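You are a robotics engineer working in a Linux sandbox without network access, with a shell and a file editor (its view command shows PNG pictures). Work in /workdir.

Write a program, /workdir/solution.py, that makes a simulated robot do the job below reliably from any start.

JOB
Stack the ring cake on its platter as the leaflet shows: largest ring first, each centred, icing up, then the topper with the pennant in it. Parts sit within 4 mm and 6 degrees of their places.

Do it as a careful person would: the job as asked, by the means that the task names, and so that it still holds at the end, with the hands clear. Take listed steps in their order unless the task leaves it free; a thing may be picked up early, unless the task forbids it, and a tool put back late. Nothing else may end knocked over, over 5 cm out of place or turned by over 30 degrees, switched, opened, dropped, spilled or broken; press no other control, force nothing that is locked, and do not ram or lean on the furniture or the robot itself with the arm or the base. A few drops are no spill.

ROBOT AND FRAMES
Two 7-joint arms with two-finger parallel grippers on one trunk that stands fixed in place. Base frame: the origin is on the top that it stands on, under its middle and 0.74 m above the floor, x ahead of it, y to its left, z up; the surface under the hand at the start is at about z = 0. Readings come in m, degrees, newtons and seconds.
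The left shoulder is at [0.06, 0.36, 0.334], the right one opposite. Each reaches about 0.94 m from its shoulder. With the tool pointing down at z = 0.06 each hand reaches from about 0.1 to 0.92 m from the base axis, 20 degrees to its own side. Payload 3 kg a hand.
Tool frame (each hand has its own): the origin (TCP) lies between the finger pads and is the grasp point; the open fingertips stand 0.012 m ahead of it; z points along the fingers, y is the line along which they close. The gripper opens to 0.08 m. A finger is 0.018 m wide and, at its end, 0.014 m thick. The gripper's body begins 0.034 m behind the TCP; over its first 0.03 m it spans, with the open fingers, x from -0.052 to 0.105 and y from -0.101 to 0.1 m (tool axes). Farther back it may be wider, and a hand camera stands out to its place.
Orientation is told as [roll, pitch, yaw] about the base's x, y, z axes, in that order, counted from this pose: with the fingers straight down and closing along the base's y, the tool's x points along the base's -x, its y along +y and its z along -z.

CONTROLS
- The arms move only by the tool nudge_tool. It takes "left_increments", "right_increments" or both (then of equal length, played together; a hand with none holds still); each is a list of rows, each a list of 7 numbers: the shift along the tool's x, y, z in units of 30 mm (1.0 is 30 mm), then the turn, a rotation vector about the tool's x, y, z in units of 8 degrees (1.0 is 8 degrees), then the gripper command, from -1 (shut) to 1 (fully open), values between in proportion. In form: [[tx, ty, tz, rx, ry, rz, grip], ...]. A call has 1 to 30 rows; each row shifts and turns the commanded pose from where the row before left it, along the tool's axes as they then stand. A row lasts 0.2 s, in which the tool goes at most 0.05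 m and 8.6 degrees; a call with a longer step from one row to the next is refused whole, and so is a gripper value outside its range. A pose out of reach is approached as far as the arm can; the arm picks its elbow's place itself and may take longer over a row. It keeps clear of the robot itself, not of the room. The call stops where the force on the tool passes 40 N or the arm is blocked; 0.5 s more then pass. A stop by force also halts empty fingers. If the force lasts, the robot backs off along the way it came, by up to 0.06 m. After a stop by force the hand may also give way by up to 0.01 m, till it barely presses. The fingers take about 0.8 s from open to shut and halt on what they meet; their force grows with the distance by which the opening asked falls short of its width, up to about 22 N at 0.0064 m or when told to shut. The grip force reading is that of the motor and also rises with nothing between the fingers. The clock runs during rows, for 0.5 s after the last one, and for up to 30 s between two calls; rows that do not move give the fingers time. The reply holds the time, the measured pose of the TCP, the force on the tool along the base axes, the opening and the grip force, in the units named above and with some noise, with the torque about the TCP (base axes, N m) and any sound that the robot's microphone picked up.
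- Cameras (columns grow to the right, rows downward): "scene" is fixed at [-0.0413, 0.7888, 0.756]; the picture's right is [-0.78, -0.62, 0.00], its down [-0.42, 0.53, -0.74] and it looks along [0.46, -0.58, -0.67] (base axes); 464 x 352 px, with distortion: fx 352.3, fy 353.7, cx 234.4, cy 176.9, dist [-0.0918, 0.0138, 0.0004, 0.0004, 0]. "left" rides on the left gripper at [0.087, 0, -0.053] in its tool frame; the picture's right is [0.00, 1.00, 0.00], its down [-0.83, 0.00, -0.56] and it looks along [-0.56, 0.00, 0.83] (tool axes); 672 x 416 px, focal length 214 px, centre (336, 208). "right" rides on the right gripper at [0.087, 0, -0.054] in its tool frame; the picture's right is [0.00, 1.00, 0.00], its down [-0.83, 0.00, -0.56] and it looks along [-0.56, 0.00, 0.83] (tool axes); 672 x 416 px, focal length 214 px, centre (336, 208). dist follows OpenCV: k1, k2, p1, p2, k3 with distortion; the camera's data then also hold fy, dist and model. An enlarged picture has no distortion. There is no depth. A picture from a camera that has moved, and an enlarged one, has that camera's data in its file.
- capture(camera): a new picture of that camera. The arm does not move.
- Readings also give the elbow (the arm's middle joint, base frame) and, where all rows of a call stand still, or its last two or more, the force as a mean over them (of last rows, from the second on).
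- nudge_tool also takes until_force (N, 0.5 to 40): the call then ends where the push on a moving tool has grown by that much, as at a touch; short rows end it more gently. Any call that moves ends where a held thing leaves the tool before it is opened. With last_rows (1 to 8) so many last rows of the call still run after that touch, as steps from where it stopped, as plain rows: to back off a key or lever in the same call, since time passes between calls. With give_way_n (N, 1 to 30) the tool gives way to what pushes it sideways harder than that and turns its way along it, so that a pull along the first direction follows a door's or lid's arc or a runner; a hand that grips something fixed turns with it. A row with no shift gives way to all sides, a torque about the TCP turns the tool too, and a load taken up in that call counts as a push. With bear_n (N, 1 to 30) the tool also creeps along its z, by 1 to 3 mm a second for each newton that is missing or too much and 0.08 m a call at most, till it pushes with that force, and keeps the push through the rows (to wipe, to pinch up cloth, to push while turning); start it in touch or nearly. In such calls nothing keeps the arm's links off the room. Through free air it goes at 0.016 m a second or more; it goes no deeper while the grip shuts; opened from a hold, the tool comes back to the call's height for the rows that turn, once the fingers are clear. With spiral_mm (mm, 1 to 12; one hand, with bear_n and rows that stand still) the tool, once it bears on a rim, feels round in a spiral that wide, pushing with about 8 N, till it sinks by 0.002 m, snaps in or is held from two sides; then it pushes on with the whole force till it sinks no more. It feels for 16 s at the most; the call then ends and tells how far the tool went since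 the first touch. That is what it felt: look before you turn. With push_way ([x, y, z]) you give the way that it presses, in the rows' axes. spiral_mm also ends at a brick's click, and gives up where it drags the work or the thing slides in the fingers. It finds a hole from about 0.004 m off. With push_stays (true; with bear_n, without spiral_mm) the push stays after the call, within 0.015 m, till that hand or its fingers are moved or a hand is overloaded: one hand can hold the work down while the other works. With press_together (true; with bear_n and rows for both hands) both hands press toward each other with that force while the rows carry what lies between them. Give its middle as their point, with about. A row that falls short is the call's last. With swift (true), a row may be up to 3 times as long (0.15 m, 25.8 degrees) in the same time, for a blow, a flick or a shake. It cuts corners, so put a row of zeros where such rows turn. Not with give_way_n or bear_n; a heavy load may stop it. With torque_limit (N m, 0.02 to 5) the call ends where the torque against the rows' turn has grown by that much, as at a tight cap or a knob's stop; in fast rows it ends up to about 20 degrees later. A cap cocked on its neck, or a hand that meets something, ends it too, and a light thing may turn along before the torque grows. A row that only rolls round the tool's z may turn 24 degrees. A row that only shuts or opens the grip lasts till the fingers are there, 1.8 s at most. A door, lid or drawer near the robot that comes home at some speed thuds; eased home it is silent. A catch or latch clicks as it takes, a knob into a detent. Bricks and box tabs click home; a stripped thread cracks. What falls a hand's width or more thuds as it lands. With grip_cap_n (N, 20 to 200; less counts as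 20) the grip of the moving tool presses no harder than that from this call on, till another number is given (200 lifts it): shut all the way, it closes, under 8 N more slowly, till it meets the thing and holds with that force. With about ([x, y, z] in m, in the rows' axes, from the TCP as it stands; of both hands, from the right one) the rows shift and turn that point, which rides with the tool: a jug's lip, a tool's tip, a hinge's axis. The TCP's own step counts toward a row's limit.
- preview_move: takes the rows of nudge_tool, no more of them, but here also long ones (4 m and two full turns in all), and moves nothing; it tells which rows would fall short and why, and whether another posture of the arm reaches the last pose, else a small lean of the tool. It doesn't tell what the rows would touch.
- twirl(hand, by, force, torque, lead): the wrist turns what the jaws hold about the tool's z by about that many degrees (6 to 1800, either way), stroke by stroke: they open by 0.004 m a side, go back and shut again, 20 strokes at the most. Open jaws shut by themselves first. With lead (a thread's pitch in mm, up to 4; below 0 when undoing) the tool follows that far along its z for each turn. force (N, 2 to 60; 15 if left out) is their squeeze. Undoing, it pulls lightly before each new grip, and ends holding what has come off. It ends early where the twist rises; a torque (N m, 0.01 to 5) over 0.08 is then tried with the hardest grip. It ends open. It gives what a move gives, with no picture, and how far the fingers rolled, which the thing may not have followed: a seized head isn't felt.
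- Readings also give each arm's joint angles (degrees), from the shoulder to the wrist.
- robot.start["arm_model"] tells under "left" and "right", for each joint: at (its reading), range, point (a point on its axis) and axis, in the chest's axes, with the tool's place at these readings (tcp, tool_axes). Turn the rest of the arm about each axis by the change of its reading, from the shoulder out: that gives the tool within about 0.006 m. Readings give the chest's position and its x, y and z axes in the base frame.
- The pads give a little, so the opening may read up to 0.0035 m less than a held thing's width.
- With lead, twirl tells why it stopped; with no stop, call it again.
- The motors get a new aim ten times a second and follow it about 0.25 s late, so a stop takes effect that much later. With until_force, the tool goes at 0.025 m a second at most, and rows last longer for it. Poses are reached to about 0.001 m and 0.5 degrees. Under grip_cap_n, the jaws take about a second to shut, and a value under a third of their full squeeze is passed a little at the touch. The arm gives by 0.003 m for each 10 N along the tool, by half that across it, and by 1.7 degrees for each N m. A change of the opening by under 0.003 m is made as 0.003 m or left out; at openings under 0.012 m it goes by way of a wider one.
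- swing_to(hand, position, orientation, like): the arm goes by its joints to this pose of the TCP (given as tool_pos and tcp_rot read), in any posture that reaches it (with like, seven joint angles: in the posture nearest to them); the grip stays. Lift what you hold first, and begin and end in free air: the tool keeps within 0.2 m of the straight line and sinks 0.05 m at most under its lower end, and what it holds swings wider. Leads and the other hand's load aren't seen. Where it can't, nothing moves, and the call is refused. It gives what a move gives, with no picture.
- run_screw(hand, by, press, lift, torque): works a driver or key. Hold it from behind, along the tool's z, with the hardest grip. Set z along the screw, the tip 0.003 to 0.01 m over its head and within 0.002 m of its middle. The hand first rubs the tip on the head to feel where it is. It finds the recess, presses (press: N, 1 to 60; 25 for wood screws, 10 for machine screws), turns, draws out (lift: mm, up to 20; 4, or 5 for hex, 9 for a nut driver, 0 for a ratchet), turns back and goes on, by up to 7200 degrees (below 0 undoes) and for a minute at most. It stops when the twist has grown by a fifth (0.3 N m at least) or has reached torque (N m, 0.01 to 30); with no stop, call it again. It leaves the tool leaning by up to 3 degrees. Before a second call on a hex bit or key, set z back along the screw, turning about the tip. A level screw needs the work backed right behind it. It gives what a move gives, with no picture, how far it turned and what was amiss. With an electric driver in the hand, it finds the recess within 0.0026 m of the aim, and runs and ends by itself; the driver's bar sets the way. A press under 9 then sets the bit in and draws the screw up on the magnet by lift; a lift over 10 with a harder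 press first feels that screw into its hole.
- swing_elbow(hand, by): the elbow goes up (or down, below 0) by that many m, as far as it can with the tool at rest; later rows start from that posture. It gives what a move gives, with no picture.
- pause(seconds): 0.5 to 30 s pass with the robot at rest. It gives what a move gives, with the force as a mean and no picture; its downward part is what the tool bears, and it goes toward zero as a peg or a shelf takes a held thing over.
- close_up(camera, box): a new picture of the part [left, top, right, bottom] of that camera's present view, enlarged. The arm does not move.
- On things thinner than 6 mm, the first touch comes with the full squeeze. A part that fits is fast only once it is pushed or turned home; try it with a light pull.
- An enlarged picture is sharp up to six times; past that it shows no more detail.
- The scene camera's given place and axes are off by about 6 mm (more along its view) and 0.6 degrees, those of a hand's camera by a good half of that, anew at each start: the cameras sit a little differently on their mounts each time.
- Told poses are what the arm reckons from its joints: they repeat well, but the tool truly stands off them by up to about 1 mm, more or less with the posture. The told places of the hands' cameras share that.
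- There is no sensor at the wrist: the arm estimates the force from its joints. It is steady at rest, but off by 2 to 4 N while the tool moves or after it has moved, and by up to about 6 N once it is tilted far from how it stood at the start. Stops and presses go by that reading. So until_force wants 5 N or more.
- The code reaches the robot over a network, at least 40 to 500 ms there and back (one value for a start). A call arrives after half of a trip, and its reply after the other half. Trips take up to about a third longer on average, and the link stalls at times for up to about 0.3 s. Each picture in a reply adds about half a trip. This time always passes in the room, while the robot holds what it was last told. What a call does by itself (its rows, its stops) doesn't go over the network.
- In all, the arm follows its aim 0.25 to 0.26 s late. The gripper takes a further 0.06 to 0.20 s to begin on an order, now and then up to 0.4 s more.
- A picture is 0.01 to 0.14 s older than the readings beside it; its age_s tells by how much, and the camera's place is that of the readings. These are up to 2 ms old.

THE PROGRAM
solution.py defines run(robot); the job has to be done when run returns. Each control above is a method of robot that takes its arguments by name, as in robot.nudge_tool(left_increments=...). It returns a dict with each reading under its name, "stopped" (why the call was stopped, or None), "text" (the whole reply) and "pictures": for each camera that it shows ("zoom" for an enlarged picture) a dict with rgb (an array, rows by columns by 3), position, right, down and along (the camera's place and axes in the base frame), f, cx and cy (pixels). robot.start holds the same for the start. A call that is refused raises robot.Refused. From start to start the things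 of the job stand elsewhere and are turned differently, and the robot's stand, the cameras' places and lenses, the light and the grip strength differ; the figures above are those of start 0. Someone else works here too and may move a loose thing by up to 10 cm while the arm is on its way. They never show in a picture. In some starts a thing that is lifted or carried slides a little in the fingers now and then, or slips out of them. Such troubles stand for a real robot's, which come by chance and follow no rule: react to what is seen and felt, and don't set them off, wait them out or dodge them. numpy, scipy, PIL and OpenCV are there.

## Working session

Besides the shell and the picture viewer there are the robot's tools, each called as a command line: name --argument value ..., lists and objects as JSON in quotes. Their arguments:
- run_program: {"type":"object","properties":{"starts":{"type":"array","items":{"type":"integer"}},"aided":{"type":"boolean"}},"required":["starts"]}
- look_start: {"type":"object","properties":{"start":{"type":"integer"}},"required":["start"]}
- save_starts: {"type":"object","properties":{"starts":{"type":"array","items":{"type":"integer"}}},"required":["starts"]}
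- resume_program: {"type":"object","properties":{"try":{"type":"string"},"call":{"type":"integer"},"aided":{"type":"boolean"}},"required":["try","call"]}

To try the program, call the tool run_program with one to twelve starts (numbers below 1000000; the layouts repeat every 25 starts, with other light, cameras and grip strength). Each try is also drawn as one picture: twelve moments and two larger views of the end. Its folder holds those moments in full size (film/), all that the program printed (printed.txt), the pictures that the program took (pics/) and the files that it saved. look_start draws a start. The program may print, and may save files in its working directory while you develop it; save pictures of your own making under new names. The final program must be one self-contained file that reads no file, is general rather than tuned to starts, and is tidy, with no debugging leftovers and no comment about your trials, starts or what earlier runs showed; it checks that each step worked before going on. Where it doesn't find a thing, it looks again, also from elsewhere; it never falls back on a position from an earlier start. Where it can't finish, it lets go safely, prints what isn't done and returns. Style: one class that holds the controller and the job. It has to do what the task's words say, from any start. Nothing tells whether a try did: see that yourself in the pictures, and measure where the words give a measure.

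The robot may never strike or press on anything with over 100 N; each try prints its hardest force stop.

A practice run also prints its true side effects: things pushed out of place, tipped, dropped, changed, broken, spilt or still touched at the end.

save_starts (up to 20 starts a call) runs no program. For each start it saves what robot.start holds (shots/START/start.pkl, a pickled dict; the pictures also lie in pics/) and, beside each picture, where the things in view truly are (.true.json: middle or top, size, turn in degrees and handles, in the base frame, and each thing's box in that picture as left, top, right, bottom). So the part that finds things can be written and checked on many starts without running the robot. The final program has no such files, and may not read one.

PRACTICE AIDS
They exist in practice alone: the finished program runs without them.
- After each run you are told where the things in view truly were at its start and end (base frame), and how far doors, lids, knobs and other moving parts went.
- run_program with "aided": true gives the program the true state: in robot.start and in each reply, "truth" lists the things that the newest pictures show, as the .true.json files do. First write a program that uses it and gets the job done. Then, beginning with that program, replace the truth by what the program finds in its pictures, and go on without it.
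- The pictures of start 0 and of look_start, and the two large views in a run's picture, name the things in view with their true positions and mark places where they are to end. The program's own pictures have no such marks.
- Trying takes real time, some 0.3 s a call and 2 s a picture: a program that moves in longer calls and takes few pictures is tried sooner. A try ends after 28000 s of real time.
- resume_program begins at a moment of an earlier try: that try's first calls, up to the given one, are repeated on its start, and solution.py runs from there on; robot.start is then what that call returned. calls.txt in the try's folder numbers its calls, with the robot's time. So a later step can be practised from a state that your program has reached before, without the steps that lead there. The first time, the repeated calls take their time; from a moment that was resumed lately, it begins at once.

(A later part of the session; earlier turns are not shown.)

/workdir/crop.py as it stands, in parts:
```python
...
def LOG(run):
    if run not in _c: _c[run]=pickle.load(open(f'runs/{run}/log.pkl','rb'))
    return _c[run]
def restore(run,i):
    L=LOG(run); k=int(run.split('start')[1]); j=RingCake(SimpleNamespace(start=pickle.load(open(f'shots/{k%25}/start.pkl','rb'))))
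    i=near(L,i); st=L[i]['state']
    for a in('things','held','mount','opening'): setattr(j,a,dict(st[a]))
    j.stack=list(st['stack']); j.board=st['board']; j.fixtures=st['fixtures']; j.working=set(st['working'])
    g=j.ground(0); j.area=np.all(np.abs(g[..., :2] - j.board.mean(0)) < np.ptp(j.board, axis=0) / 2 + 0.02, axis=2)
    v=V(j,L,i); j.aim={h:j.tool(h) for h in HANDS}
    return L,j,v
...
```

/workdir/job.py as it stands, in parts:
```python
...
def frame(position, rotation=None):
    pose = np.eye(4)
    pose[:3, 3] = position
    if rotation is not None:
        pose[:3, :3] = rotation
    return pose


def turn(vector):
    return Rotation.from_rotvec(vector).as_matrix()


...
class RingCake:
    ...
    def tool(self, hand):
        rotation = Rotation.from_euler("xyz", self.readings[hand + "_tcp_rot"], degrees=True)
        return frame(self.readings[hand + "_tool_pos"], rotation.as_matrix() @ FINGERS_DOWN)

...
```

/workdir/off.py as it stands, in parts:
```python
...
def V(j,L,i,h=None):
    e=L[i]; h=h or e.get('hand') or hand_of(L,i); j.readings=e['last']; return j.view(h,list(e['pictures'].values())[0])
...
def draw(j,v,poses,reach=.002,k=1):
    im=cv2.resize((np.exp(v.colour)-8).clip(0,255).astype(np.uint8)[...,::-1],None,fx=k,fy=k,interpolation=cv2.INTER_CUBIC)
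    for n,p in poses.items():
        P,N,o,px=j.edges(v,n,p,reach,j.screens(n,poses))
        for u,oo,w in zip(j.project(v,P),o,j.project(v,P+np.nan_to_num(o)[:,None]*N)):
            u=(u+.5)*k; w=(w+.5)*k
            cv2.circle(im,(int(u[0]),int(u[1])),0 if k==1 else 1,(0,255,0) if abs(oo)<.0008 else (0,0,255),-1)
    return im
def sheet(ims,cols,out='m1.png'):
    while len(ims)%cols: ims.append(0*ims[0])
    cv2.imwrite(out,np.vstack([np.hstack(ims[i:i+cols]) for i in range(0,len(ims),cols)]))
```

```bash
cd /workdir; sed -n 760,1131p job.py
```

```text
        """The ways to hold a thing in a pose with level jaws: a score, the wrist's roll, the yaw and the hand's pose."""
        boxes = self.hand_boxes(self.grip_plan(name)[0])
        below = ("platter", *self.stack) if self.off_centre(pose) < OVER_CAKE and pitch >= 0 else ()
        balls = self.obstacles(name, *below)
        balls = balls[np.linalg.norm(balls[:, :2] - pose[:2, 3], axis=1) < 0.25]
        choices = []
        for yaw in range(0, 360, 10):
            grasp = pose @ self.grasp(name, yaw, pitch)
            ease = min(self.ease(hand, grasp), self.ease(hand, raised(grasp, 0.05)))
            if ease > 0 and abs(grasp[2, 1]) < 0.1 and (upright(pose) or (grasp[2, 2] < -0.85 and grasp[2, 0] > -0.2)):
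                room = min(self.clearance(raised(grasp, z), boxes, balls) for z in (0, 0.03, 0.07))
                if room > 0.001:
                    choices.append((ease + 2 * min(room / 0.012, 1), self.posture(hand, grasp)[2], yaw, grasp))
        return choices

    def plan(self, name):
        """Chooses how to bring a part to its seat: the hand, its grip on the part, and its pose at the end.

        A ring that lies far astray on the cake goes back to the board, so that the one beneath can be checked.
        """
        best, best_score, pose = None, -np.inf, self.things[name]
        astray = name in RINGS and name in self.stack and self.off_centre(pose) > 0.006
        target = self.home[name] if astray else self.seat(name)
        pitches = (-85, -75) if not upright(pose) else (0,) if name == "pennant" else (0, 10, 18, 24, 32, 40)
        for hand, pitch in product(HANDS, pitches):
            picks, drops = (self.grip_choices(hand, name, place, pitch) for place in (pose, target))
            effort = abs(pose[1, 3] - self.shoulder[hand][1]) + upright(pose) * pitch / 25
            roll = self.posture(hand, self.aim[hand])[2]
            for (pick_score, pick_roll, yaw, _), (drop_score, drop_roll, drop_yaw, release) in product(picks, drops):
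                twist = 0 if sideways(release) else abs(drop_roll - pick_roll)
                if twist > 150 or (name in RINGS and name <= WIDEST_STAGGERED and (drop_yaw - yaw) % 30):
                    continue
                if name == "pennant" and yaw % 180 != 90 * upright(pose):
                    continue
                score = pick_score + drop_score - twist / 150 - abs(pick_roll - roll) / 500 - effort
                score += 0.5 * (name == "pennant" and drop_yaw == yaw)
                if score > best_score:
                    best, best_score = (hand, self.grasp(name, yaw, pitch), release), score
        return best

    def plan_detour(self, name):
        """Chooses how to bring a fallen part to the open middle of the board, turned handily for the next grip.

        A part that is pinched askew swings square to the jaws, and needs room for that. A topper that stands
        on its head is set down at a slant, so that it comes to lie.
        """
        best, best_score, pose, balls = None, -np.inf, self.things[name], self.obstacles(name)
        heading, inverted = np.degrees(np.arctan2(pose[1, 2], pose[0, 2])), pose[2, 2] < -0.8
        if name == "topper":
            heights, back, period, pitches = (0.0105,), 0.003, 90, (0, -12) if inverted else (0, -12, 12, 25)
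        else:
            heights, back, period, pitches = (0.044, 0.028, 0.012), 0.01, 180, (0, -6, 6)
        for hand, yaw, pitch, height in product(HANDS, range(0, 360, 10), pitches, heights):
            rotation = facing(heading + yaw, pitch)
            point = place_points(pose, height * UP) - (back + FINGER_HALF * abs(rotation[2, 0])) * rotation[:, 2]
            grasp = frame(point, rotation)
            grip = np.linalg.inv(pose) @ grasp
            ease = min(self.ease(hand, grasp), self.ease(hand, raised(grasp, 0.05)))
            if ease <= 0 or self.wide_enough(name, grip) > 0.08:
                continue
            boxes = self.hand_boxes(self.wide_enough(name, grip))
            room = min(self.clearance(raised(grasp, z), boxes, balls) for z in (0, 0.03, 0.07))
            askew = 0 if inverted else (yaw / period + 0.5) % 1 - 0.5
            squared = frame(point, turn(np.radians(askew * period) * UP)) @ frame(-point) @ pose
            loaded = self.hand_boxes(0, (name, np.linalg.inv(grasp) @ squared))
            room = min(room, self.clearance(grasp, loaded, balls) + 0.002)
            for aside in range(-80, 81, 40) if room > 0.001 else ():
                release = frame([*self.board.mean(0) + [0, -0.15], point[2]], facing(85 + aside + yaw, 44 if inverted else pitch))
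                score = ease + self.ease(hand, release) + 3 * min(room / 0.008, 1) - 4 * abs(askew)
                score += 20 * height - abs(pitch) / 30 - abs(aside) / 100
                if self.ease(hand, release) > 0 and score > best_score:
                    best, best_score = (hand, grip, release), score
        return best

    def plan_sweep(self, name):
        """Chooses a hand and a level stroke of its shut fingertips that pushes a part into the open."""
        best, best_score, pose = None, -np.inf, self.things[name]
        middle = place_points(pose, (0.042 if name == "pennant" else 0.01) * UP)
        boxes, balls, others = self.hand_boxes(0), self.obstacles(), self.obstacles(name)
        offsets = sorted(np.arange(-0.027, 0.028, 0.003), key=abs)
        for heading, yaw, pitch in product(range(0, 360, 10), range(0, 360, 90), (0, -16)):
            way, aside = facing(heading).T[:2]
            rotation = facing(heading + yaw, pitch)
            tip = np.r_[middle[:2], BOARD_HEIGHT + FINGER_HALF * abs(rotation[2, 0])]
            for offset in offsets:
                stroke = [frame(tip + along * way + offset * aside - TIP_AHEAD * rotation[:, 2], rotation)
                          for along in np.linspace(-0.065, 0.035, 5)]
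                if all(self.clearance(place, boxes, others) > 0.002 for place in stroke) and all(
                        self.clearance(raised(stroke[0], z), boxes, balls) > 0.002 for z in (0, 0.03, 0.07)):
                    break
            else:
                continue
            pushed = self.hand_boxes(0, (name, np.linalg.inv(stroke[1]) @ pose))
            freed = min(self.clearance(place, pushed, others) for place in stroke[3:])
            for hand in HANDS:
                ease = min(self.ease(hand, stroke[0]), self.ease(hand, stroke[-1]))
                score = ease + min(freed / 0.01, 1) - 200 * abs(offset) - 3 * way @ pose[:3, 2] * (name == "pennant")
                score -= 10 * np.linalg.norm(stroke[-1][:2, 3] - self.board.mean(0))
                if ease > 0 and freed > -0.002 and score > best_score:
                    best, best_score = (hand, stroke[0], 0.1 * way), score
        return best

    # ------------------------------------------------------------------ handling

    def take_hold(self, hand, name):
        """Closes the fingers on a thing, or spreads them in a large ring, and tells whether they met it."""
        free, hold, _ = self.grip_plan(name)
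        if hold < free:
            width, force = self.set_opening(hand, hold)
            return force > 0.6 if name in RINGS else width > hold + 0.003
        for asked in (hold, min(hold + 0.0031, 0.08)):
            if asked - self.set_opening(hand, asked)[0] > 0.001:
                return True
        return False

    def let_go(self, hand, name):
        """Frees the fingers and draws the hand back."""
        if self.held[hand]:
            self.things[name] = self.tool(hand) @ self.held[hand][1]
        self.held[hand] = None
        free, width = self.grip_plan(name)[0], self.readings[hand + "_gripper_width"]
        self.set_opening(hand, free if name in RINGS else max(free, min(width + 0.015, 0.06)))
        way = -self.aim[hand][:3, 2] if sideways(self.aim[hand]) else UP
        self.move(hand, [frame(0.04 * way) @ self.aim[hand]], step=0.015)

    def lower(self, hand, path, step=0.002):
        """Lowers the hand gently. Returns by how much it fell short, as when it touched something."""
        self.move(hand, path, step=step, until_force=5)
        return self.aim[hand][2, 3] - path[-1][2, 3]

    def see_held(self, hand):
        """Returns the pose of the held ring or topper in the tool's frame, or None if it is not seen there."""
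        name, held = self.held[hand]
        pose = self.tool(hand) @ held
        view = self.look(hand, place_points(pose, 0.015 * UP), 2.5) if name == "topper" else self.look(hand)
        squeeze = np.eye(4)
        if name in RINGS and name <= WIDEST_ACROSS:
            squeeze[:3, :3] += (view.opening * 1000 / name - 1) * np.outer(held[1, :3], held[1, :3])
        fits = [self.fit([view], {name: (raised(pose, -slide) @ squeeze, (0.002, give, 0.03))}, 0.005)
                for slide, give in ((0, 0), (0.005, 0.003), (0.011, 0.003))]
        shares = np.array([fit[1][name] for fit in fits])
        best = np.argmax(shares + [0.08, 0, 0])
        seen = np.linalg.inv(view.tool) @ fits[best][0][name] @ np.linalg.inv(squeeze)
        slide = np.linalg.norm((seen - held)[:3, 3])
        if shares[best] < 0.4 or slide > 0.014:
            return None
        return seen if shares[best] > 0.75 or (shares[best] > 0.6 and slide > 0.003) else held

    def check_hold(self, hand):
        """Tells whether the hand still has its load, by touch and by sight, and notes how it lies in the fingers."""
        name, held = self.held[hand]
        felt = self.feels_hold(hand)
        seen = self.see_held(hand) if name != "pennant" else None
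        if felt or (seen is not None and seen is not held):
            self.held[hand] = (name, held if seen is None else seen)
            return True
        self.upset = True
        self.let_go(hand, name)
        return False

    def pick(self, hand, name, grip):
        """Takes a thing, after two more looks at it on the way down. Fails if it has moved or isn't held well."""
        self.opening[hand] = self.wide_enough(name, grip)
        guide = "platter" if name in self.stack else name
        for height in (0.075, 0.03):
            before = self.things[name]
            above = raised(before @ grip, height)
            if not (self.travel(hand, above) if height > 0.05 else self.move(hand, [above])):
                return False
            view = self.look(hand, place_points(before, 0.035 * UP), 2) if guide in ("topper", "pennant") else self.look(hand)
            if not self.see(view, guide) or np.linalg.norm((self.things[name] - before)[:3, 3]) > 0.006:
                return False
        grasp = self.things[name] @ grip
        self.move(hand, [raised(grasp, 0.024)], settle=0)
        if name == "pennant" and not upright(self.things[name]):
            short = self.lower(hand, [raised(grasp, 0.004), raised(grasp, -0.004)], 0.0015) - 0.008
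            self.move(hand, [raised(self.aim[hand], -0.0007)])
        else:
            short = self.lower(hand, [grasp], 0.003)
        if short > 0.002 or not self.take_hold(hand, name):
            self.let_go(hand, name)
            return False
        held = np.linalg.inv(self.tool(hand)) @ self.things[name]
        held[1, 3] = 0  # the fingers centre what they hold
        self.held[hand] = (name, held)
        if name in self.stack:
            self.stack.remove(name)
        self.move(hand, [raised(grasp, 0.03)], step=0.012)
        if self.check_hold(hand) and name in RINGS and np.linalg.norm((self.held[hand][1] - held)[:3, 3]) > 0.004:
            self.set_down(hand, grasp)
        return self.held[hand] is not None

    def set_down(self, hand, release):
        """Sets the load down on what lies below the given pose of the hand."""
        name = self.held[hand][0]
        above = raised(release, 0.03)
        if self.swing(hand, above) if sideways(self.aim[hand]) else self.cross(hand, above):
            self.lower(hand, [raised(release, 0.001)])
        self.let_go(hand, name)

    def sweep(self, hand, start, stroke):
        """Feels for the board with shut fingers and strokes gently along it, just clear of it."""
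        self.opening[hand] = 0
        if self.travel(hand, raised(start, 0.07)) and self.lower(hand, [raised(start, 0.004)], 0.004) < 0.002:
            self.lower(hand, [raised(start, -0.003)], 0.001)
            self.move(hand, [raised(self.aim[hand], 0.0015)])
            self.move(hand, [frame(stroke) @ self.aim[hand]], step=0.004, until_force=7)
        self.move(hand, [raised(self.aim[hand], 0.05)])

    def over_seat(self, hand, rotation, gap):
        """The pose of the hand in which what it holds stands upright, that far above its seat."""
        name, held = self.held[hand]
        rotation = turn(np.cross(rotation @ held[:3, 2], UP)) @ rotation
        return frame(self.seat(name)[:3, 3] + gap * UP - rotation @ held[:3, 3], rotation)

    def carry(self, hand, rotation):
        """Brings the load over its seat, and looks from there whether the platter is still where it was."""
        name = self.held[hand][0]
        gap = {"topper": PEG_LENGTH, "pennant": SOCKET_DEPTH + 0.006}.get(name, 0) + 0.014
        for _ in range(4):
            goal, before = self.over_seat(hand, rotation, gap), self.things["platter"]
            route = self.swing if sideways(goal) else self.cross
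            if not route(hand, goal) or (name == "topper" and not self.check_hold(hand)):
                return False
            if not sideways(goal) and not self.see(self.look(hand), "platter"):
                self.move(hand, [raised(goal, 0.08)])
                if not self.spot("platter", [self.look(hand)]):
                    return False
            elif np.linalg.norm(self.things["platter"] - before) < 0.004:
                return self.feels_hold(hand)
        return False

    def put(self, hand, rotation):
        """Lowers a ring or the topper onto its seat and lets go once it is down."""
        name = self.held[hand][0]
        gaps = (PEG_LENGTH + 0.006, 0.0012) if name == "topper" else (0.008, 0.0023 if name > WIDEST_STAGGERED else 0.0033)
        path = [self.over_seat(hand, rotation, gap) for gap in gaps]
        if self.lower(hand, path, 0.003) > 0.002:
            self.move(hand, [raised(path[0], 0.008)])
            return False
        self.let_go(hand, name)
        return True

    def sight_pennant(self, hand, guesses):
        """Measures the pennant against the topper with the cameras of both hands."""
        point = self.things["topper"][:3, 3] + 0.06 * UP
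        views = [self.look(hand, point + 0.015 * UP, 1.3 if sideways(self.aim[hand]) else 2),
                 self.look(OTHER[hand], point, 3.5)]
        topper = self.fit(views, {"topper": (self.things["topper"], (0.003, 0.002, 0.02))}, 0.005)[0]["topper"]
        fits = [self.fit(views, {"topper": (topper, (0.002, 0.002, 0.02)), "pennant": (guess, (0.002, 0.002, 0.04))}, 0.002)
                for guess in guesses]
        poses, share, _ = max(fits, key=lambda fit: fit[1]["pennant"])
        if min(share.values()) < 0.5:
            return None
        self.things["topper"] = poses["topper"]
        return poses["pennant"]

    def insert(self, hand, rotation):
        """Guides the pennant's foot into the topper while the other hand's camera watches from the side."""
        watcher, turned = OTHER[hand], facing(135 * SIDE[hand], -37)
        eye = self.things["topper"][:3, 3] + 0.04 * UP - 0.26 * turned @ [-0.56, 0, 0.83]
        self.working.add(watcher)
        if not self.cross(watcher, frame(eye - turned @ CAMERA, turned)):
            return False
        aside = np.cross(rotation[:, 1], UP)
        offsets = [y * aside - z * UP for y in (0, -0.003, 0.003) for z in np.arange(-0.003, 0.016, 0.003)]
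        for attempt in range(6):
            pose = self.sight_pennant(hand, [frame(offset) @ self.tool(hand) @ self.held[hand][1] for offset in offsets])
            if pose is None or not self.feels_hold(hand):
                return False
            self.held[hand] = ("pennant", np.linalg.inv(self.tool(hand)) @ pose)
            miss = pose[:3, 3] - place_points(self.things["topper"], TOPPER_HEIGHT * UP)
            if miss[2] < 0.005 and np.hypot(*miss[:2]) < 0.0006 + 0.0002 * attempt:
                break
            lag = (self.aim[hand] - self.tool(hand))[:3, 3] * [1, 1, 0] * (miss[2] < 0.005)
            self.move(hand, [frame(lag) @ self.over_seat(hand, rotation, SOCKET_DEPTH + gap) for gap in (0.01, 0.003)], step=0.003)
            offsets = [-z * UP for z in np.arange(0, 0.01, 0.003)]
        else:
            return False
        if self.lower(hand, [raised(self.aim[hand], 0.002 - SOCKET_DEPTH - miss[2])]) > 0.008:
            self.move(hand, [self.over_seat(hand, rotation, SOCKET_DEPTH + 0.02)], step=0.01)
            return False
        self.let_go(hand, "pennant")
        return True

    # ------------------------------------------------------------------ the job

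    def see_seated(self, name):
        """Looks for a part on top of the cake, and notes its pose if it is there."""
        seat = self.seat(name)
        if name == "pennant":
            guess = frame(seat[:3, 3], self.things[name][:3, :3])
            pose = self.sight_pennant(self.hand, [guess]) if len(self.working) == 2 else None
            self.things[name] = guess if pose is None else pose
            return pose is not None
        self.things[name] = seat
        view = self.look_down(self.hand, seat[:3, 3], max(0.3, seat[2, 3] + 0.2))
        shifts = np.vstack([[0, 0, 0], circle(0.015, 0, 8)])
        return bool(view) and self.see(view, "platter") and self.see(view, name, shifts[:9 if name in RINGS else 1])

    def check(self, name):
        """Finds a part anew, on the cake if it was last over it, and tells whether it sits in its place."""
        if self.off_centre(self.things[name]) < OVER_CAKE:
            if name not in self.stack:
                self.stack.append(name)
            if self.see_seated(name):
                pose, seat = self.things[name], self.seat(name)
                centre = seat if name == "pennant" else self.things["platter"]
                level = pose[2, 2] > np.cos(np.radians(5)) and abs(pose[2, 3] - seat[2, 3]) < 0.003
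                return level and np.hypot(*(pose - centre)[:2, 3]) < 0.003
            self.stack.remove(name)
        if not self.find(name):
            del self.things[name]
        return False

    def install(self, name, hand, grip, release):
        """Takes a part and brings it to its seat or to a spot on the board; what can't be placed is put back."""
        if not self.pick(hand, name, grip):
            return
        if self.off_centre(release @ np.linalg.inv(grip)) > OVER_CAKE:
            self.upset = name in RINGS
            self.set_down(hand, release)
            return
        for _ in range(3):
            deliver = self.insert if name == "pennant" else self.put
            if (self.carry(hand, release[:3, :3]) and deliver(hand, release[:3, :3])) or not self.held[hand]:
                return
            if not self.feels_hold(hand) and not self.check_hold(hand):
                return
            if OTHER[hand] in self.working:
                self.park(OTHER[hand])
        self.set_down(hand, self.things[name] @ grip)
        self.find("platter")
        self.upset = True

    def attempt(self, name):
        """Does the next thing that brings a part nearer to its seat."""
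        pose = self.things[name]
        plan = self.plan(name) or (not upright(pose) and name not in RINGS and self.plan_detour(name))
        if plan:
            self.install(name, *plan)
        elif name not in self.stack and (name in RINGS or not upright(pose)):
            plan = self.plan_sweep(name)
            if plan:
                self.sweep(*plan)

    def build(self):
        """Installs the parts in their order, stepping back if one has been upset. Returns how many are in place."""
        done, attempts = 0, dict.fromkeys(PARTS, 0)
        while done < len(PARTS):
            name = PARTS[done]
            attempts[name] += 1
            if attempts[name] > 10 or not (name in self.things or self.find(name)):
                break
            self.upset = False
            self.attempt(name)
            if self.check(name):
                done += 1
            elif self.upset and done and name not in self.stack and not self.check(PARTS[done - 1]):
                done -= 1
        return done

    def run(self):
        done = self.build() if self.survey() else 0
        for hand in sorted(self.working):
            self.park(hand)
        left = [f"ring of {name} mm" if name in RINGS else name for name in PARTS[done:]]
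        print("Not in place: " + ", ".join(left) if left else "The cake is stacked, with topper and pennant.")


def run(robot):
    RingCake(robot).run()
```

```bash
cd /workdir; cat dev.py crop.py rep.sh stub_resume.py t21.py off.py; ls runs | tail -5
```

```text
import sys,pickle,time; sys.path.insert(0,'/workdir')
from job import *
def key(t):
    k=t['name'].split()[-1]
    return k
class Spy:
    """logs every call; keeps the truth"""
    def __init__(s,robot):
        s.r=robot; s.start=robot.start; s.Refused=robot.Refused; s.log=[]; s.T={}; s.tag=''; s.held=None; s.time=0; s.last=robot.start; s.upd('start',robot.start,{})
    def upd(s,m,r,kw):
        if 'time' in r: s.time=r['time']; s.last=r
        for t in r.get('truth',[]):
            k=key(t)
            if k=='ring': k=int(round(max(t['size'])*100)*10)
            if k in s.T and k!=s.held and k not in('t-shirt',) and np.linalg.norm(np.subtract(t['centre'],s.T[k]['centre']))>.0025: print('   MOVED',k,s.T[k]['centre'],t['centre'],'tilt',t.get('tilt'),m,s.time,'L',s.last['left_tool_pos'],'R',s.last['right_tool_pos'])
            s.T[k]=t
        if r.get('stopped') or r.get('heard') or 'out of reach' in r.get('text',''): print('   !',s.time,m,str(r.get('stopped'))[:110],r.get('heard'),[l[:200] for l in r.get('text','').split('\n') if 'out of reach' in l][:1] or '')
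        s.log.append(dict(m=m,hand=kw.get('camera'),tag=s.tag,r={k:v for k,v in r.items() if k not in('text','truth','pictures')},pictures=r.get('pictures'),T=dict(s.T),held=s.held,last={k:v for k,v in s.last.items() if k.startswith(('left','right','time'))}))
    def __getattr__(s,m):
        f=getattr(s.r,m)
        def call(**kw):
            try: r=f(**kw)
            except s.Refused as e: print('   REFUSED',m,kw if m=='swing_to' else '',e); raise
            s.upd(m,r,kw); return r
        return call

def true(T,k):
    t=T[k]; c=np.array(t['centre'],float); f,tp=t['foot_top_z']
    if k in RINGS: c[2]-=.0066
    elif k=='platter': c[2]=tp
    elif k=='topper': c[2]=tp-.031
    else: c+=[0,.0185,0]; c[2]=f
    return frame(c)
mm=lambda v:','.join('%.1f'%x for x in np.asarray(v)*1000)
brief=lambda t:t and '%s tilt %s yaw %s'%(t['centre'],t['tilt'],t['yaw'])
class Dev(RingCake):
    """the real program, with a log of what it believes against the truth"""
    inject={}; count=None; rng=None; lifted=False
    def err(s,k,pose):
        if k not in s.robot.T: return '?'
        if s.robot.T[k]['tilt']>8 or pose[2,2]<.99: return 'FALLEN mid %s tilt %.0f head %.0f | %s'%(place_points(pose,np.array({'topper':[0,0,.0105],'pennant':[0,-.0185,.0425]}.get(k,[0,0,.0065]))).round(3).tolist(),np.degrees(np.arccos(min(1,pose[2,2]))),np.degrees(np.arctan2(pose[1,2],pose[0,2])),brief(s.robot.T[k]))
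        return mm((pose-true(s.robot.T,k))[:3,3])
    def look(s,hand,point=None,zoom=1.0):
        s.robot.tag=' '.join([sys._getframe(2 if sys._getframe(1).f_code.co_name in('<listcomp>','look_down') else 1).f_code.co_name,str(getattr(s,'now',''))]); v=super().look(hand,point,zoom); s.robot.log[-1]['state']=dict(things=dict(s.things),stack=list(s.stack),held=dict(s.held),mount=dict(s.mount),board=s.board,fixtures=s.fixtures,opening=dict(s.opening),working=set(s.working)); s.robot.tag=''; return v
    def nudge(s,h,rows,**o):
        if s.count is not None and s.held[h] and 'until_force' not in o:
            if s.count<len(rows):
                rows=[list(r) for r in rows[:s.count+1]]+[[0.]*7]; s.count=None; g=rows[0][6]
                for r in rows[-2:]: r[6]=min(1,g+.5)
                super().nudge(h,rows); print('   INJECT',s.held[h][0],s.readings[h+'_tool_pos'],'call',len(s.robot.log)-1); super().nudge(h,[[0.]*6+[g]]*2); return 'the held thing left the tool'
            s.count-=len(rows)
        return super().nudge(h,rows,**o)
    def pick(s,h,name,grip):
        s.count=None; ok=super().pick(h,name,grip)
        if ok and s.inject.get(name,0)>s.rng.random(): s.count=int(s.rng.integers(0,17)); s.inject={**s.inject,name:s.inject[name]/4}
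        return ok
    def fit(s,*a,**k):
        r=super().fit(*a,**k); s.share=r[1]; s.best=max(getattr(s,'best',0),min(r[1].values())); return r
    def survey(s):
        ok=super().survey(); print('survey',ok,s.board.round(3).tolist(),s.robot.time,' '.join('%s:%s'%(k,s.err(k,p)) for k,p in s.things.items())); return ok
    def plan_detour(s,name): return s.plan(name,True)
    def plan(s,name,detour=False):
        s.now=name; r=super().plan_detour(name) if detour else super().plan(name)
        f=lambda T:(T[:3,3].round(3).tolist(),round(np.degrees(np.arctan2(-T[0,1],T[1,1]))),round(np.degrees(np.arccos(min(1,-T[2,2])))))
        print('DETOUR' if detour else 'PLAN',name,r and (r[0],f(s.things[name]@r[1]),f(r[2])),s.robot.time,len(s.robot.log)-1); return r
    def see(s,view,name,*a):
        s.best=0; ok=super().see(view,name,*a); print('   see',name,'%.2f'%s.best,s.err(name,s.things[name]),'' if ok else 'FAIL'); return ok
    def spot(s,name,views,ways=None):
        s.best=0; ok=super().spot(name,views,ways)
        if len(views)<4 or not ok: print('   SPOT',name,ok,'%.2f'%s.best,s.err(name,s.things[name]) if ok else brief(s.robot.T.get(name)),len(s.robot.log)-1)
        return ok
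    def take_hold(s,h,name):
        s.robot.held=name; ok=super().take_hold(h,name); print('   grip',round(s.opening[h],4),s.readings[h+'_gripper_width'],s.readings[h+'_gripper_force'],'z',s.readings[h+'_tool_pos'][2],'' if ok else 'FAIL'); return ok
    def let_go(s,h,name):
        s.count=None; super().let_go(h,name); s.robot.held=None
    def lower(s,h,path,step=.002):
        r=super().lower(h,path,step)
        if r>.0005: print('   SHORT',mm([r]),s.readings[h+'_wrist_force'])
        return r
    def see_held(s,h):
        s.best=0; name,old=s.held[h]; r=super().see_held(h)
        print('   held',name,'%.2f'%s.best,'UNSEEN %s'%brief(s.robot.T.get(name)) if r is None else 'd %s err %s tilt %.1f/%s'%(mm(s.tool(h)[:3,:3]@(r-old)[:3,3]),s.err(name,s.tool(h)@r),np.degrees(np.arccos(min(1,(s.tool(h)@r)[2,2]))),s.robot.T[name]['tilt']),s.readings[h+'_gripper_width'],s.readings[h+'_gripper_force']); return r
    def check_hold(s,h):
        name=s.held[h][0]; ok=super().check_hold(h)
        if not ok: print('   LOST',name,s.readings[h+'_tool_pos'],s.robot.time)
        return ok
    def sight_pennant(s,h,g):
        s.best=0; r=super().sight_pennant(h,g); print('   sight %.2f'%s.best,'FAIL' if r is None else (mm(r[:3,3]-place_points(s.things['topper'],.031*UP)),np.degrees(r[:2,2]).round(1).tolist(),s.err('topper',s.things['topper']))); return r
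    def plan_sweep(s,name):
        r=super().plan_sweep(name); print('SWEEP',name,r and (r[0],r[1][:3,3].round(3).tolist(),r[2].round(3).tolist(),r[1][:3,2].round(2).tolist()),len(s.robot.log)-1); return r
    skip=()
    def attempt(s,name):
        if name not in s.skip: super().attempt(name)
    def check(s,name):
        if name in s.skip: s.skip.remove(name); return True
        ok=super().check(name); T=s.robot.T; print('   check',name,'' if ok else 'FAIL',name in s.things and mm((s.things[name]-s.seat(name))[:3,3]),'true',mm((true(T,name)-true(T,'platter'))[:3,3]),T[name]['tilt'],s.robot.time); return ok
def resumed(spy,cases):
    import os,crop; here=os.getcwd(); os.chdir('/workdir')
    for run,i,name in cases:
        if abs(crop.LOG(run)[i]['last']['time']-spy.start['time'])<2: break
    else: print('NO CASE',spy.start['time'])
    L,j0,v=crop.restore(run,i); os.chdir(here); j=Dev.__new__(Dev); j.__dict__.update(j0.__dict__); j.robot=spy; spy.T={**L[i]['T'],**spy.T}
    j.readings={**L[i]['last'],**spy.start}; spy.last=j.readings; j.aim={h:j.tool(h) for h in HANDS}; j.hand=v.hand; j.skip=list(PARTS[:PARTS.index(name)])
    j.home=dict(next(e for e in L if 'state' in e and e['tag'].startswith('pick'))['state']['things']); j.survey=lambda:(j.check(name),True)[1]; return j
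def run(robot,inject={},cases=None):
    sys.stdout=open('out.txt','w',buffering=1); spy=Spy(robot); j=resumed(spy,cases) if cases else Dev(spy); j.inject=inject; j.rng=np.random.default_rng(1 if cases else int(np.asarray(robot.start['pictures']['scene']['rgb']).sum()))
    try: j.run()
    except Exception:
        import traceback; traceback.print_exc(file=sys.stdout)
    finally:
        try: spy.capture(camera='scene')
        except Exception: pass
        print('END',' '.join('%s:%s'%(k,','.join('%.0f'%x for x in (true(spy.T,k)-true(spy.T,'platter'))[:2,3]*1000)+('/%d'%spy.T[k]['tilt'] if spy.T[k]['tilt']>2 else '')) for k in PARTS if k in spy.T),spy.time)
        pickle.dump(spy.log,open('log.pkl','wb'))
from off import *
def crop(run,i,k,half=.06,size=330,c=None):
    L=LOG(run); i=near(L,i); e=L[i]; p=list(e['pictures'].values())[0]; c=np.array(e['T'][k]['centre'] if c is None else c)-p['position']; z=c@p['along']; u=np.array([c@p['right'],c@p['down']])/z*p['f']+[p['cx'],p['cy']]
    w=int(p['f']/z*half); im=cv2.getRectSubPix(p['rgb'],(2*w,2*w),tuple(map(float,u))); im=cv2.resize(im,(size,size),interpolation=cv2.INTER_CUBIC)[...,::-1].copy(); cv2.putText(im,f'{run[-7:]} {i}',(2,12),0,.4,(0,255,255)); return im
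def near(L,i):
    while 'state' not in L[i]: i-=1
    return i
_c={}
def LOG(run):
    if run not in _c: _c[run]=pickle.load(open(f'runs/{run}/log.pkl','rb'))
    return _c[run]
def restore(run,i):
    L=LOG(run); k=int(run.split('start')[1]); j=RingCake(SimpleNamespace(start=pickle.load(open(f'shots/{k%25}/start.pkl','rb'))))
    i=near(L,i); st=L[i]['state']
    for a in('things','held','mount','opening'): setattr(j,a,dict(st[a]))
    j.stack=list(st['stack']); j.board=st['board']; j.fixtures=st['fixtures']; j.working=set(st['working'])
    g=j.ground(0); j.area=np.all(np.abs(g[..., :2] - j.board.mean(0)) < np.ptp(j.board, axis=0) / 2 + 0.02, axis=2)
    v=V(j,L,i); j.aim={h:j.tool(h) for h in HANDS}
    return L,j,v
if __name__=='__main__':
    sheet([crop('031_start19',403,'pennant',.08),crop('031_start21',327,'pennant',.08),crop('031_start21',335,'pennant',.08),crop('031_start16',221,70,.1),crop('031_start20',310,'topper',.05),crop('031_start21',327,'pennant',.08,c=[.508,.089,.009])],3)
for d in runs/$1_start*; do echo "== $d $(grep -E '^END' $d/out.txt | cut -c5-)"; grep -E "FAIL|LOST|INJECT|UNSEEN|DETOUR|SWEEP|SPOT|REFUSED|Not in|Error|would|blocked|None [0-9]" $d/out.txt | grep -v "^   !.*\(left the tool\|as was asked\)" | cut -c1-${2:-130} | head -${3:-10}; grep -E "^   held" $d/out.txt | awk '$4=="d"{split($5,a,","); if (a[3]<-2.5||a[1]*a[1]+a[2]*a[2]>6) print}' | cut -c1-80; done
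import sys; sys.path.insert(0,'/workdir')
import dev
def run(robot): dev.run(robot,{},[('031_start21',327,'pennant'),('031_start20',310,'topper'),('031_start19',403,'pennant'),('031_start15',406,'pennant'),('031_start16',222,70)])
from crop import *
def multi(run,idx,name):
    vs=[restore(run,i)[2] for i in idx]; L,j,v=restore(run,idx[0]); t=L[idx[0]]['T'][name]; j.things.pop(name,None); out=[]; ims=[]
    for st in j.stances(name):
        pose,sc=j.search(name,vs,st); level=pose[2,2]>.99; P,sh,_=j.fit(vs,{name:(pose,(.005,0,0) if level else (.005,.006,.25))},.004); p=P[name]
        mid=place_points(p,np.array({'topper':[0,0,.0105],'pennant':[0,-.0185,.0425]}.get(name,[0,0,.0065])))
        out.append('%.2f/%.2f %s'%(sc,sh[name],(1000*(mid-t['centre'])).round()))
    print(run,idx,' | '.join(out))
if __name__=='__main__':
    multi('031_start20',[310],'topper'); multi('031_start20',[310,316,322],'topper'); multi('031_start21',[327,331,335],'pennant'); multi('031_start15',[344,348,330],'pennant'); multi('031_start15',[406,410,414],'pennant')
    L=LOG('031_start19'); print([(i,e['tag']) for i,e in enumerate(L) if i>400 and 'state' in e][:8])
    L,j,v=restore('031_start16',222); j.things[70]=j.seat(70); print(j.see(v,70,np.vstack([[0,0,0],circle(.015,0,8)])),j.things[70][:3,3])
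"""offline harness"""
import pickle,time,sys,numpy as np,cv2
from job import *
from types import SimpleNamespace
def load(run):
    L=pickle.load(open(f'runs/{run}/log.pkl','rb')); k=int(run.split('start')[1])
    st=pickle.load(open(f'shots/{k%25}/start.pkl','rb'))
    j=RingCake(SimpleNamespace(start=st)); j.area=1.0; return L,j
def hand_of(L,i):
    while not any(h in (L[i]['pictures'] or {}) for h in HANDS): i-=1
    return [h for h in HANDS if h in L[i]['pictures']][0]
def V(j,L,i,h=None):
    e=L[i]; h=h or e.get('hand') or hand_of(L,i); j.readings=e['last']; return j.view(h,list(e['pictures'].values())[0])
def true(e,k):
    t=e['T'][k]; c=np.array(t['centre'],float); f,tp=t['foot_top_z']
    if k in RINGS: c[2]-=.0066
    elif k=='platter': c[2]=tp
    elif k=='topper': c[2]=tp-.031
    else: c+=[0,.0185,0]; c[2]=f
    return frame(c)
def draw(j,v,poses,reach=.002,k=1):
    im=cv2.resize((np.exp(v.colour)-8).clip(0,255).astype(np.uint8)[...,::-1],None,fx=k,fy=k,interpolation=cv2.INTER_CUBIC)
    for n,p in poses.items():
        P,N,o,px=j.edges(v,n,p,reach,j.screens(n,poses))
        for u,oo,w in zip(j.project(v,P),o,j.project(v,P+np.nan_to_num(o)[:,None]*N)):
            u=(u+.5)*k; w=(w+.5)*k
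            cv2.circle(im,(int(u[0]),int(u[1])),0 if k==1 else 1,(0,255,0) if abs(oo)<.0008 else (0,0,255),-1)
    return im
def sheet(ims,cols,out='m1.png'):
    while len(ims)%cols: ims.append(0*ims[0])
    cv2.imwrite(out,np.vstack([np.hstack(ims[i:i+cols]) for i in range(0,len(ims),cols)]))
039_start17
039_start23
039_start24
039_start26
039_start27
```

```bash
cd /workdir; cat runs/039_start26/out.txt | cut -c1-200 | sed -n '1,3p;/PLAN pennant/,$p' | head -70; cat ed.py; cat runs/039_start26/printed.txt | tail -20
```

```text
   SPOT pennant False 0.33 [0.485, 0.19, 0.046] tilt 2 yaw -90.0 31
survey True [[0.198, -0.294], [0.522, 0.582]] 54.5 150:0.8,0.9,-0.4 140:0.7,0.5,-0.4 130:0.5,0.4,-0.4 120:1.1,0.3,-0.4 110:0.9,0.3,-0.4 100:1.3,0.4,-0.4 90:1.5,1.0,-0.4 80:0.5,0.5,-0.4 70:0.8,0.5,-0.4
PLAN 150 ('right', ([0.423, -0.194, 0.019], -30, 0), ([0.293, 0.231, 0.038], 70, 0)) 54.5 31
PLAN pennant ('right', ([0.486, 0.208, 0.075], 90, 0), ([0.303, 0.252, 0.244], 90, 0)) 559.8 364
   see pennant 0.45 1.9,-0.2,1.0 
   see pennant 0.66 1.6,0.6,1.0 
   grip 0.0 0.006 37.4 z 0.0751 
   see platter 0.96 1.2,1.2,0.0 
   sight 0.93 FAIL
   see platter 0.94 1.1,1.5,0.0 
   sight 0.93 FAIL
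   see platter 0.95 1.1,1.5,0.0 
   sight 0.93 FAIL
   ! 638.9 nudge_tool stopped in row 9 (right hand): the force on the tool changed by as much as was asked; the commanded pose now l None 
   SHORT 18.8 [0.9, 0.6, 1.1]
   SPOT platter True 0.91 0.6,-0.6,0.0 410
   SPOT pennant False 0.38 [0.428, 0.231, 0.007] tilt 89 yaw 124.0 414
   SPOT pennant False 0.36 [0.428, 0.231, 0.007] tilt 89 yaw 124.0 420
   SPOT pennant False 0.36 [0.428, 0.231, 0.007] tilt 89 yaw 124.0 426
   SPOT pennant True 0.61 FALLEN mid [0.502, 0.219, 0.019] tilt 87 head 91 | [0.428, 0.231, 0.007] tilt 89 yaw 124.0 432
   SPOT pennant False 0.36 [0.428, 0.231, 0.007] tilt 89 yaw 124.0 440
   SPOT pennant False 0.38 [0.428, 0.231, 0.007] tilt 89 yaw 124.0 446
   SPOT pennant True 0.72 FALLEN mid [0.492, 0.21, 0.026] tilt 78 head 98 | [0.428, 0.231, 0.007] tilt 89 yaw 124.0 452
   SPOT pennant False 0.38 [0.428, 0.231, 0.007] tilt 89 yaw 124.0 460
   check pennant FAIL False true 128.0,-0.5,-25.0 89 758.1
   REFUSED swing_to {'hand': 'right', 'position': [0.2565395082983454, 0.20521634307299028, 0.32], 'orientation': [0.0, 20.000000000000004, -135.0], 'like': [74.14078503098804, 0.0, 0.0, 120.0, 0.0, 6
   ! 771.6 nudge_tool None None ['right hand out of reach, approached as far as the arm can: row 10 (row 10: the arm would meet the other arm; short by 0.003 m and 1.0 degrees)']
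   ! 772.4 nudge_tool None None ['right hand out of reach, approached as far as the arm can: row 1 (row 1: the arm would meet the other arm; short by 0.025 m and 0.0 degrees)']
   see platter 0.93 0.8,-0.2,0.0 
   see topper 0.76 -0.2,0.5,1.0 
   check topper  0.1,0.9,0.0 true 2.0,1.0,142.0 0 783.5
   SPOT pennant True 0.55 FALLEN mid [0.405, 0.21, 0.046] tilt 0 head 0 | [0.428, 0.231, 0.007] tilt 89 yaw 124.0 474
   SPOT pennant False 0.36 [0.428, 0.231, 0.007] tilt 89 yaw 124.0 482
   SPOT pennant False 0.32 [0.428, 0.231, 0.007] tilt 89 yaw 124.0 488
   SPOT pennant True 0.72 FALLEN mid [0.502, 0.219, 0.019] tilt 88 head 91 | [0.428, 0.231, 0.007] tilt 89 yaw 124.0 494
   SPOT pennant False 0.35 [0.428, 0.231, 0.007] tilt 89 yaw 124.0 502
   SPOT pennant False 0.38 [0.428, 0.231, 0.007] tilt 89 yaw 124.0 508
   SPOT pennant True 0.71 FALLEN mid [0.49, 0.208, 0.028] tilt 76 head 100 | [0.428, 0.231, 0.007] tilt 89 yaw 124.0 514
   SPOT pennant False 0.39 [0.428, 0.231, 0.007] tilt 89 yaw 124.0 522
Not in place: pennant
END 150:2,0 140:1,0 130:0,-1 120:0,1 110:1,-1 100:0,1 90:0,1 80:1,1 70:1,-1 60:1,-1 50:2,2 topper:2,1 pennant:128,-1/89 917.2
import re
class Ed:
    def __init__(s,f='job.py'): s.f=f; s.s=open(f).read()
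    def rep(s,a,b,n=1):
        assert s.s.count(a)>=1,a
        assert n==0 or s.s.count(a)==n,(s.s.count(a),a)
        s.s=s.s.replace(a,b)
    def method(s,name,new):
        m=re.search(r'^    def %s\(.*?(?=^    def |^    # ---|^\ndef run)'%name,s.s,re.S|re.M); assert m,name
        s.s=s.s[:m.start()]+(new.strip('\n')+'\n\n' if new else '')+s.s[m.end():]
    def __enter__(s): return s
    def __exit__(s,t,*a):
        if t is None: open(s.f,'w').write(s.s)
```

```bash
cd /workdir; cat > t24.py <<'E'
from crop import *
import sys
def sights(run):
    L=LOG(run); idx=[i for i,e in enumerate(L) if e['tag'].startswith('sight_pennant') and 'state' in e]
    return list(zip(idx[::2],idx[1::2]))
if __name__=='__main__':
    run='039_start26'; print(sights(run))
    a,b=sights(run)[0]
    L,j,v1=restore(run,b); v0=V(j,L,a); j.readings=L[b]['last']; hand=v0.hand; views=[v0,v1]
    print(hand,j.held, L[b]['T']['pennant'])
    g=j.tool(hand)@j.held[hand][1]; print(g.round(4))
    topper=j.fit(views,{"topper":(j.things["topper"],(0.003,0.002,0.02))},0.005)[0]["topper"]
    for sp,reach in (((.002,.002,.04),.002),((.003,.002,.06),.004),((.003,.002,.06),.006)):
        P,sh,cam=j.fit(views,{"topper":(topper,(0.002,0.002,0.02)),"pennant":(g,sp)},reach); print(sh,(P['pennant']-g)[:3,3].round(4),np.degrees(P['pennant'][:2,2]).round(1))
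    ims=[]
    for v in views:
        v=SimpleNamespace(**{**vars(v),'eye':v.eye@cam[v.hand]}); ims.append(draw(j,v,P,.002,1))
    sheet(ims,2)
E
python t24.py
```

```text
[(380, 381), (388, 389), (396, 397)]
right {'right': ('pennant', array([[ 3.59138801e-03, -9.99993512e-01,  2.79130740e-04,
        -3.76823284e-04],
       [-9.99984233e-01, -3.59014941e-03,  4.31792498e-03,
         0.00000000e+00],
       [-4.31689484e-03, -2.94633683e-04, -9.99990639e-01,
         7.11029412e-02],
       [ 0.00000000e+00,  0.00000000e+00,  0.00000000e+00,
         1.00000000e+00]])), 'left': None} {'name': 'cake pennant', 'centre': [0.303, 0.232, 0.261], 'size': [0.046, 0.009, 0.084], 'yaw': -92.0, 'tilt': 3, 'foot_top_z': [0.218, 0.305]}
[[ 1.000e+00  3.600e-03  9.000e-04  3.038e-01]
 [-3.600e-03  1.000e+00  1.500e-03  2.518e-01]
 [-9.000e-04 -1.500e-03  1.000e+00  2.194e-01]
 [ 0.000e+00  0.000e+00  0.000e+00  1.000e+00]]
{'topper': np.float64(0.9333333333333333), 'pennant': np.float64(0.04666666666666667)} [ 0.0004 -0.0004 -0.0005] [0.4 0. ]
{'topper': np.float64(0.9333333333333333), 'pennant': np.float64(0.03870967741935484)} [ 0.0017 -0.0003 -0.0004] [-0.5  0.8]
{'topper': np.float64(0.9318181818181818), 'pennant': np.float64(0.15333333333333332)} [-0.0027  0.0033 -0.0001] [-1.1  1.7]
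```

View /workdir/m1.png

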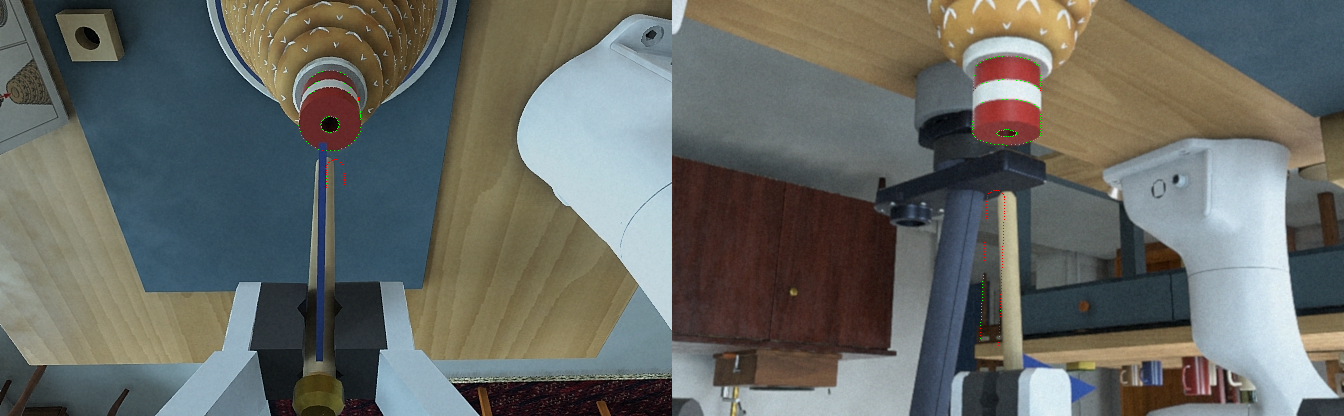

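```bash
cd /workdir; cat > t25.py <<'E'
from t24 import *
run='039_start26'
a,b=sights(run)[0]
L,j,v1=restore(run,b); v0=V(j,L,a); j.readings=L[b]['last']; hand=v0.hand; views=[v0,v1]
T=j.tool(hand); held=j.held[hand][1]; g=T@held
topper=j.fit(views,{"topper":(j.things["topper"],(0.003,0.002,0.02))},0.005)[0]["topper"]
res=[]
for ang in (-6,-3,0,3,6):
  for dx in (-.003,0,.003):
    for z in (-.003,0,.003):
        gg=T@frame([dx,0,z],turn([0,np.radians(ang),0]))@held
        P,sh,cam=j.fit(views,{"topper":(topper,(0.002,0.002,0.02)),"pennant":(gg,(.002,.002,.04))},.002); res.append((sh['pennant'],ang,dx,z,P,cam))
res.sort(key=lambda r:-r[0])
for r in res[:6]: print(round(r[0],2),r[1:4],(r[4]['pennant']-g)[:3,3].round(4),np.degrees(r[4]['pennant'][:2,2]).round(1))
P,cam=res[0][4:]
ims=[]
for v in views:
    v=SimpleNamespace(**{**vars(v),'eye':v.eye@cam[v.hand]}); im=draw(j,v,P,.002,2); ims.append(im[200:,400:950])
sheet(ims,2)
E
python t25.py
```

```text
0.19 (-6, -0.003, 0) [0.0004 0.0102 0.    ] [-1.2 -4.3]
0.19 (-3, -0.003, 0.003) [ 0.0005  0.0084 -0.0029] [-0.6 -1.2]
0.19 (-6, -0.003, 0.003) [ 0.0005  0.0104 -0.0031] [-1.  -4.1]
0.19 (-3, -0.003, 0) [ 0.0005  0.0083 -0.0003] [-0.8 -1.1]
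0.18 (-3, -0.003, -0.003) [0.0003 0.0078 0.0022] [-1.1 -0.9]
0.17 (-6, -0.003, -0.003) [0.0005 0.0106 0.0032] [-0.8 -4.8]
```

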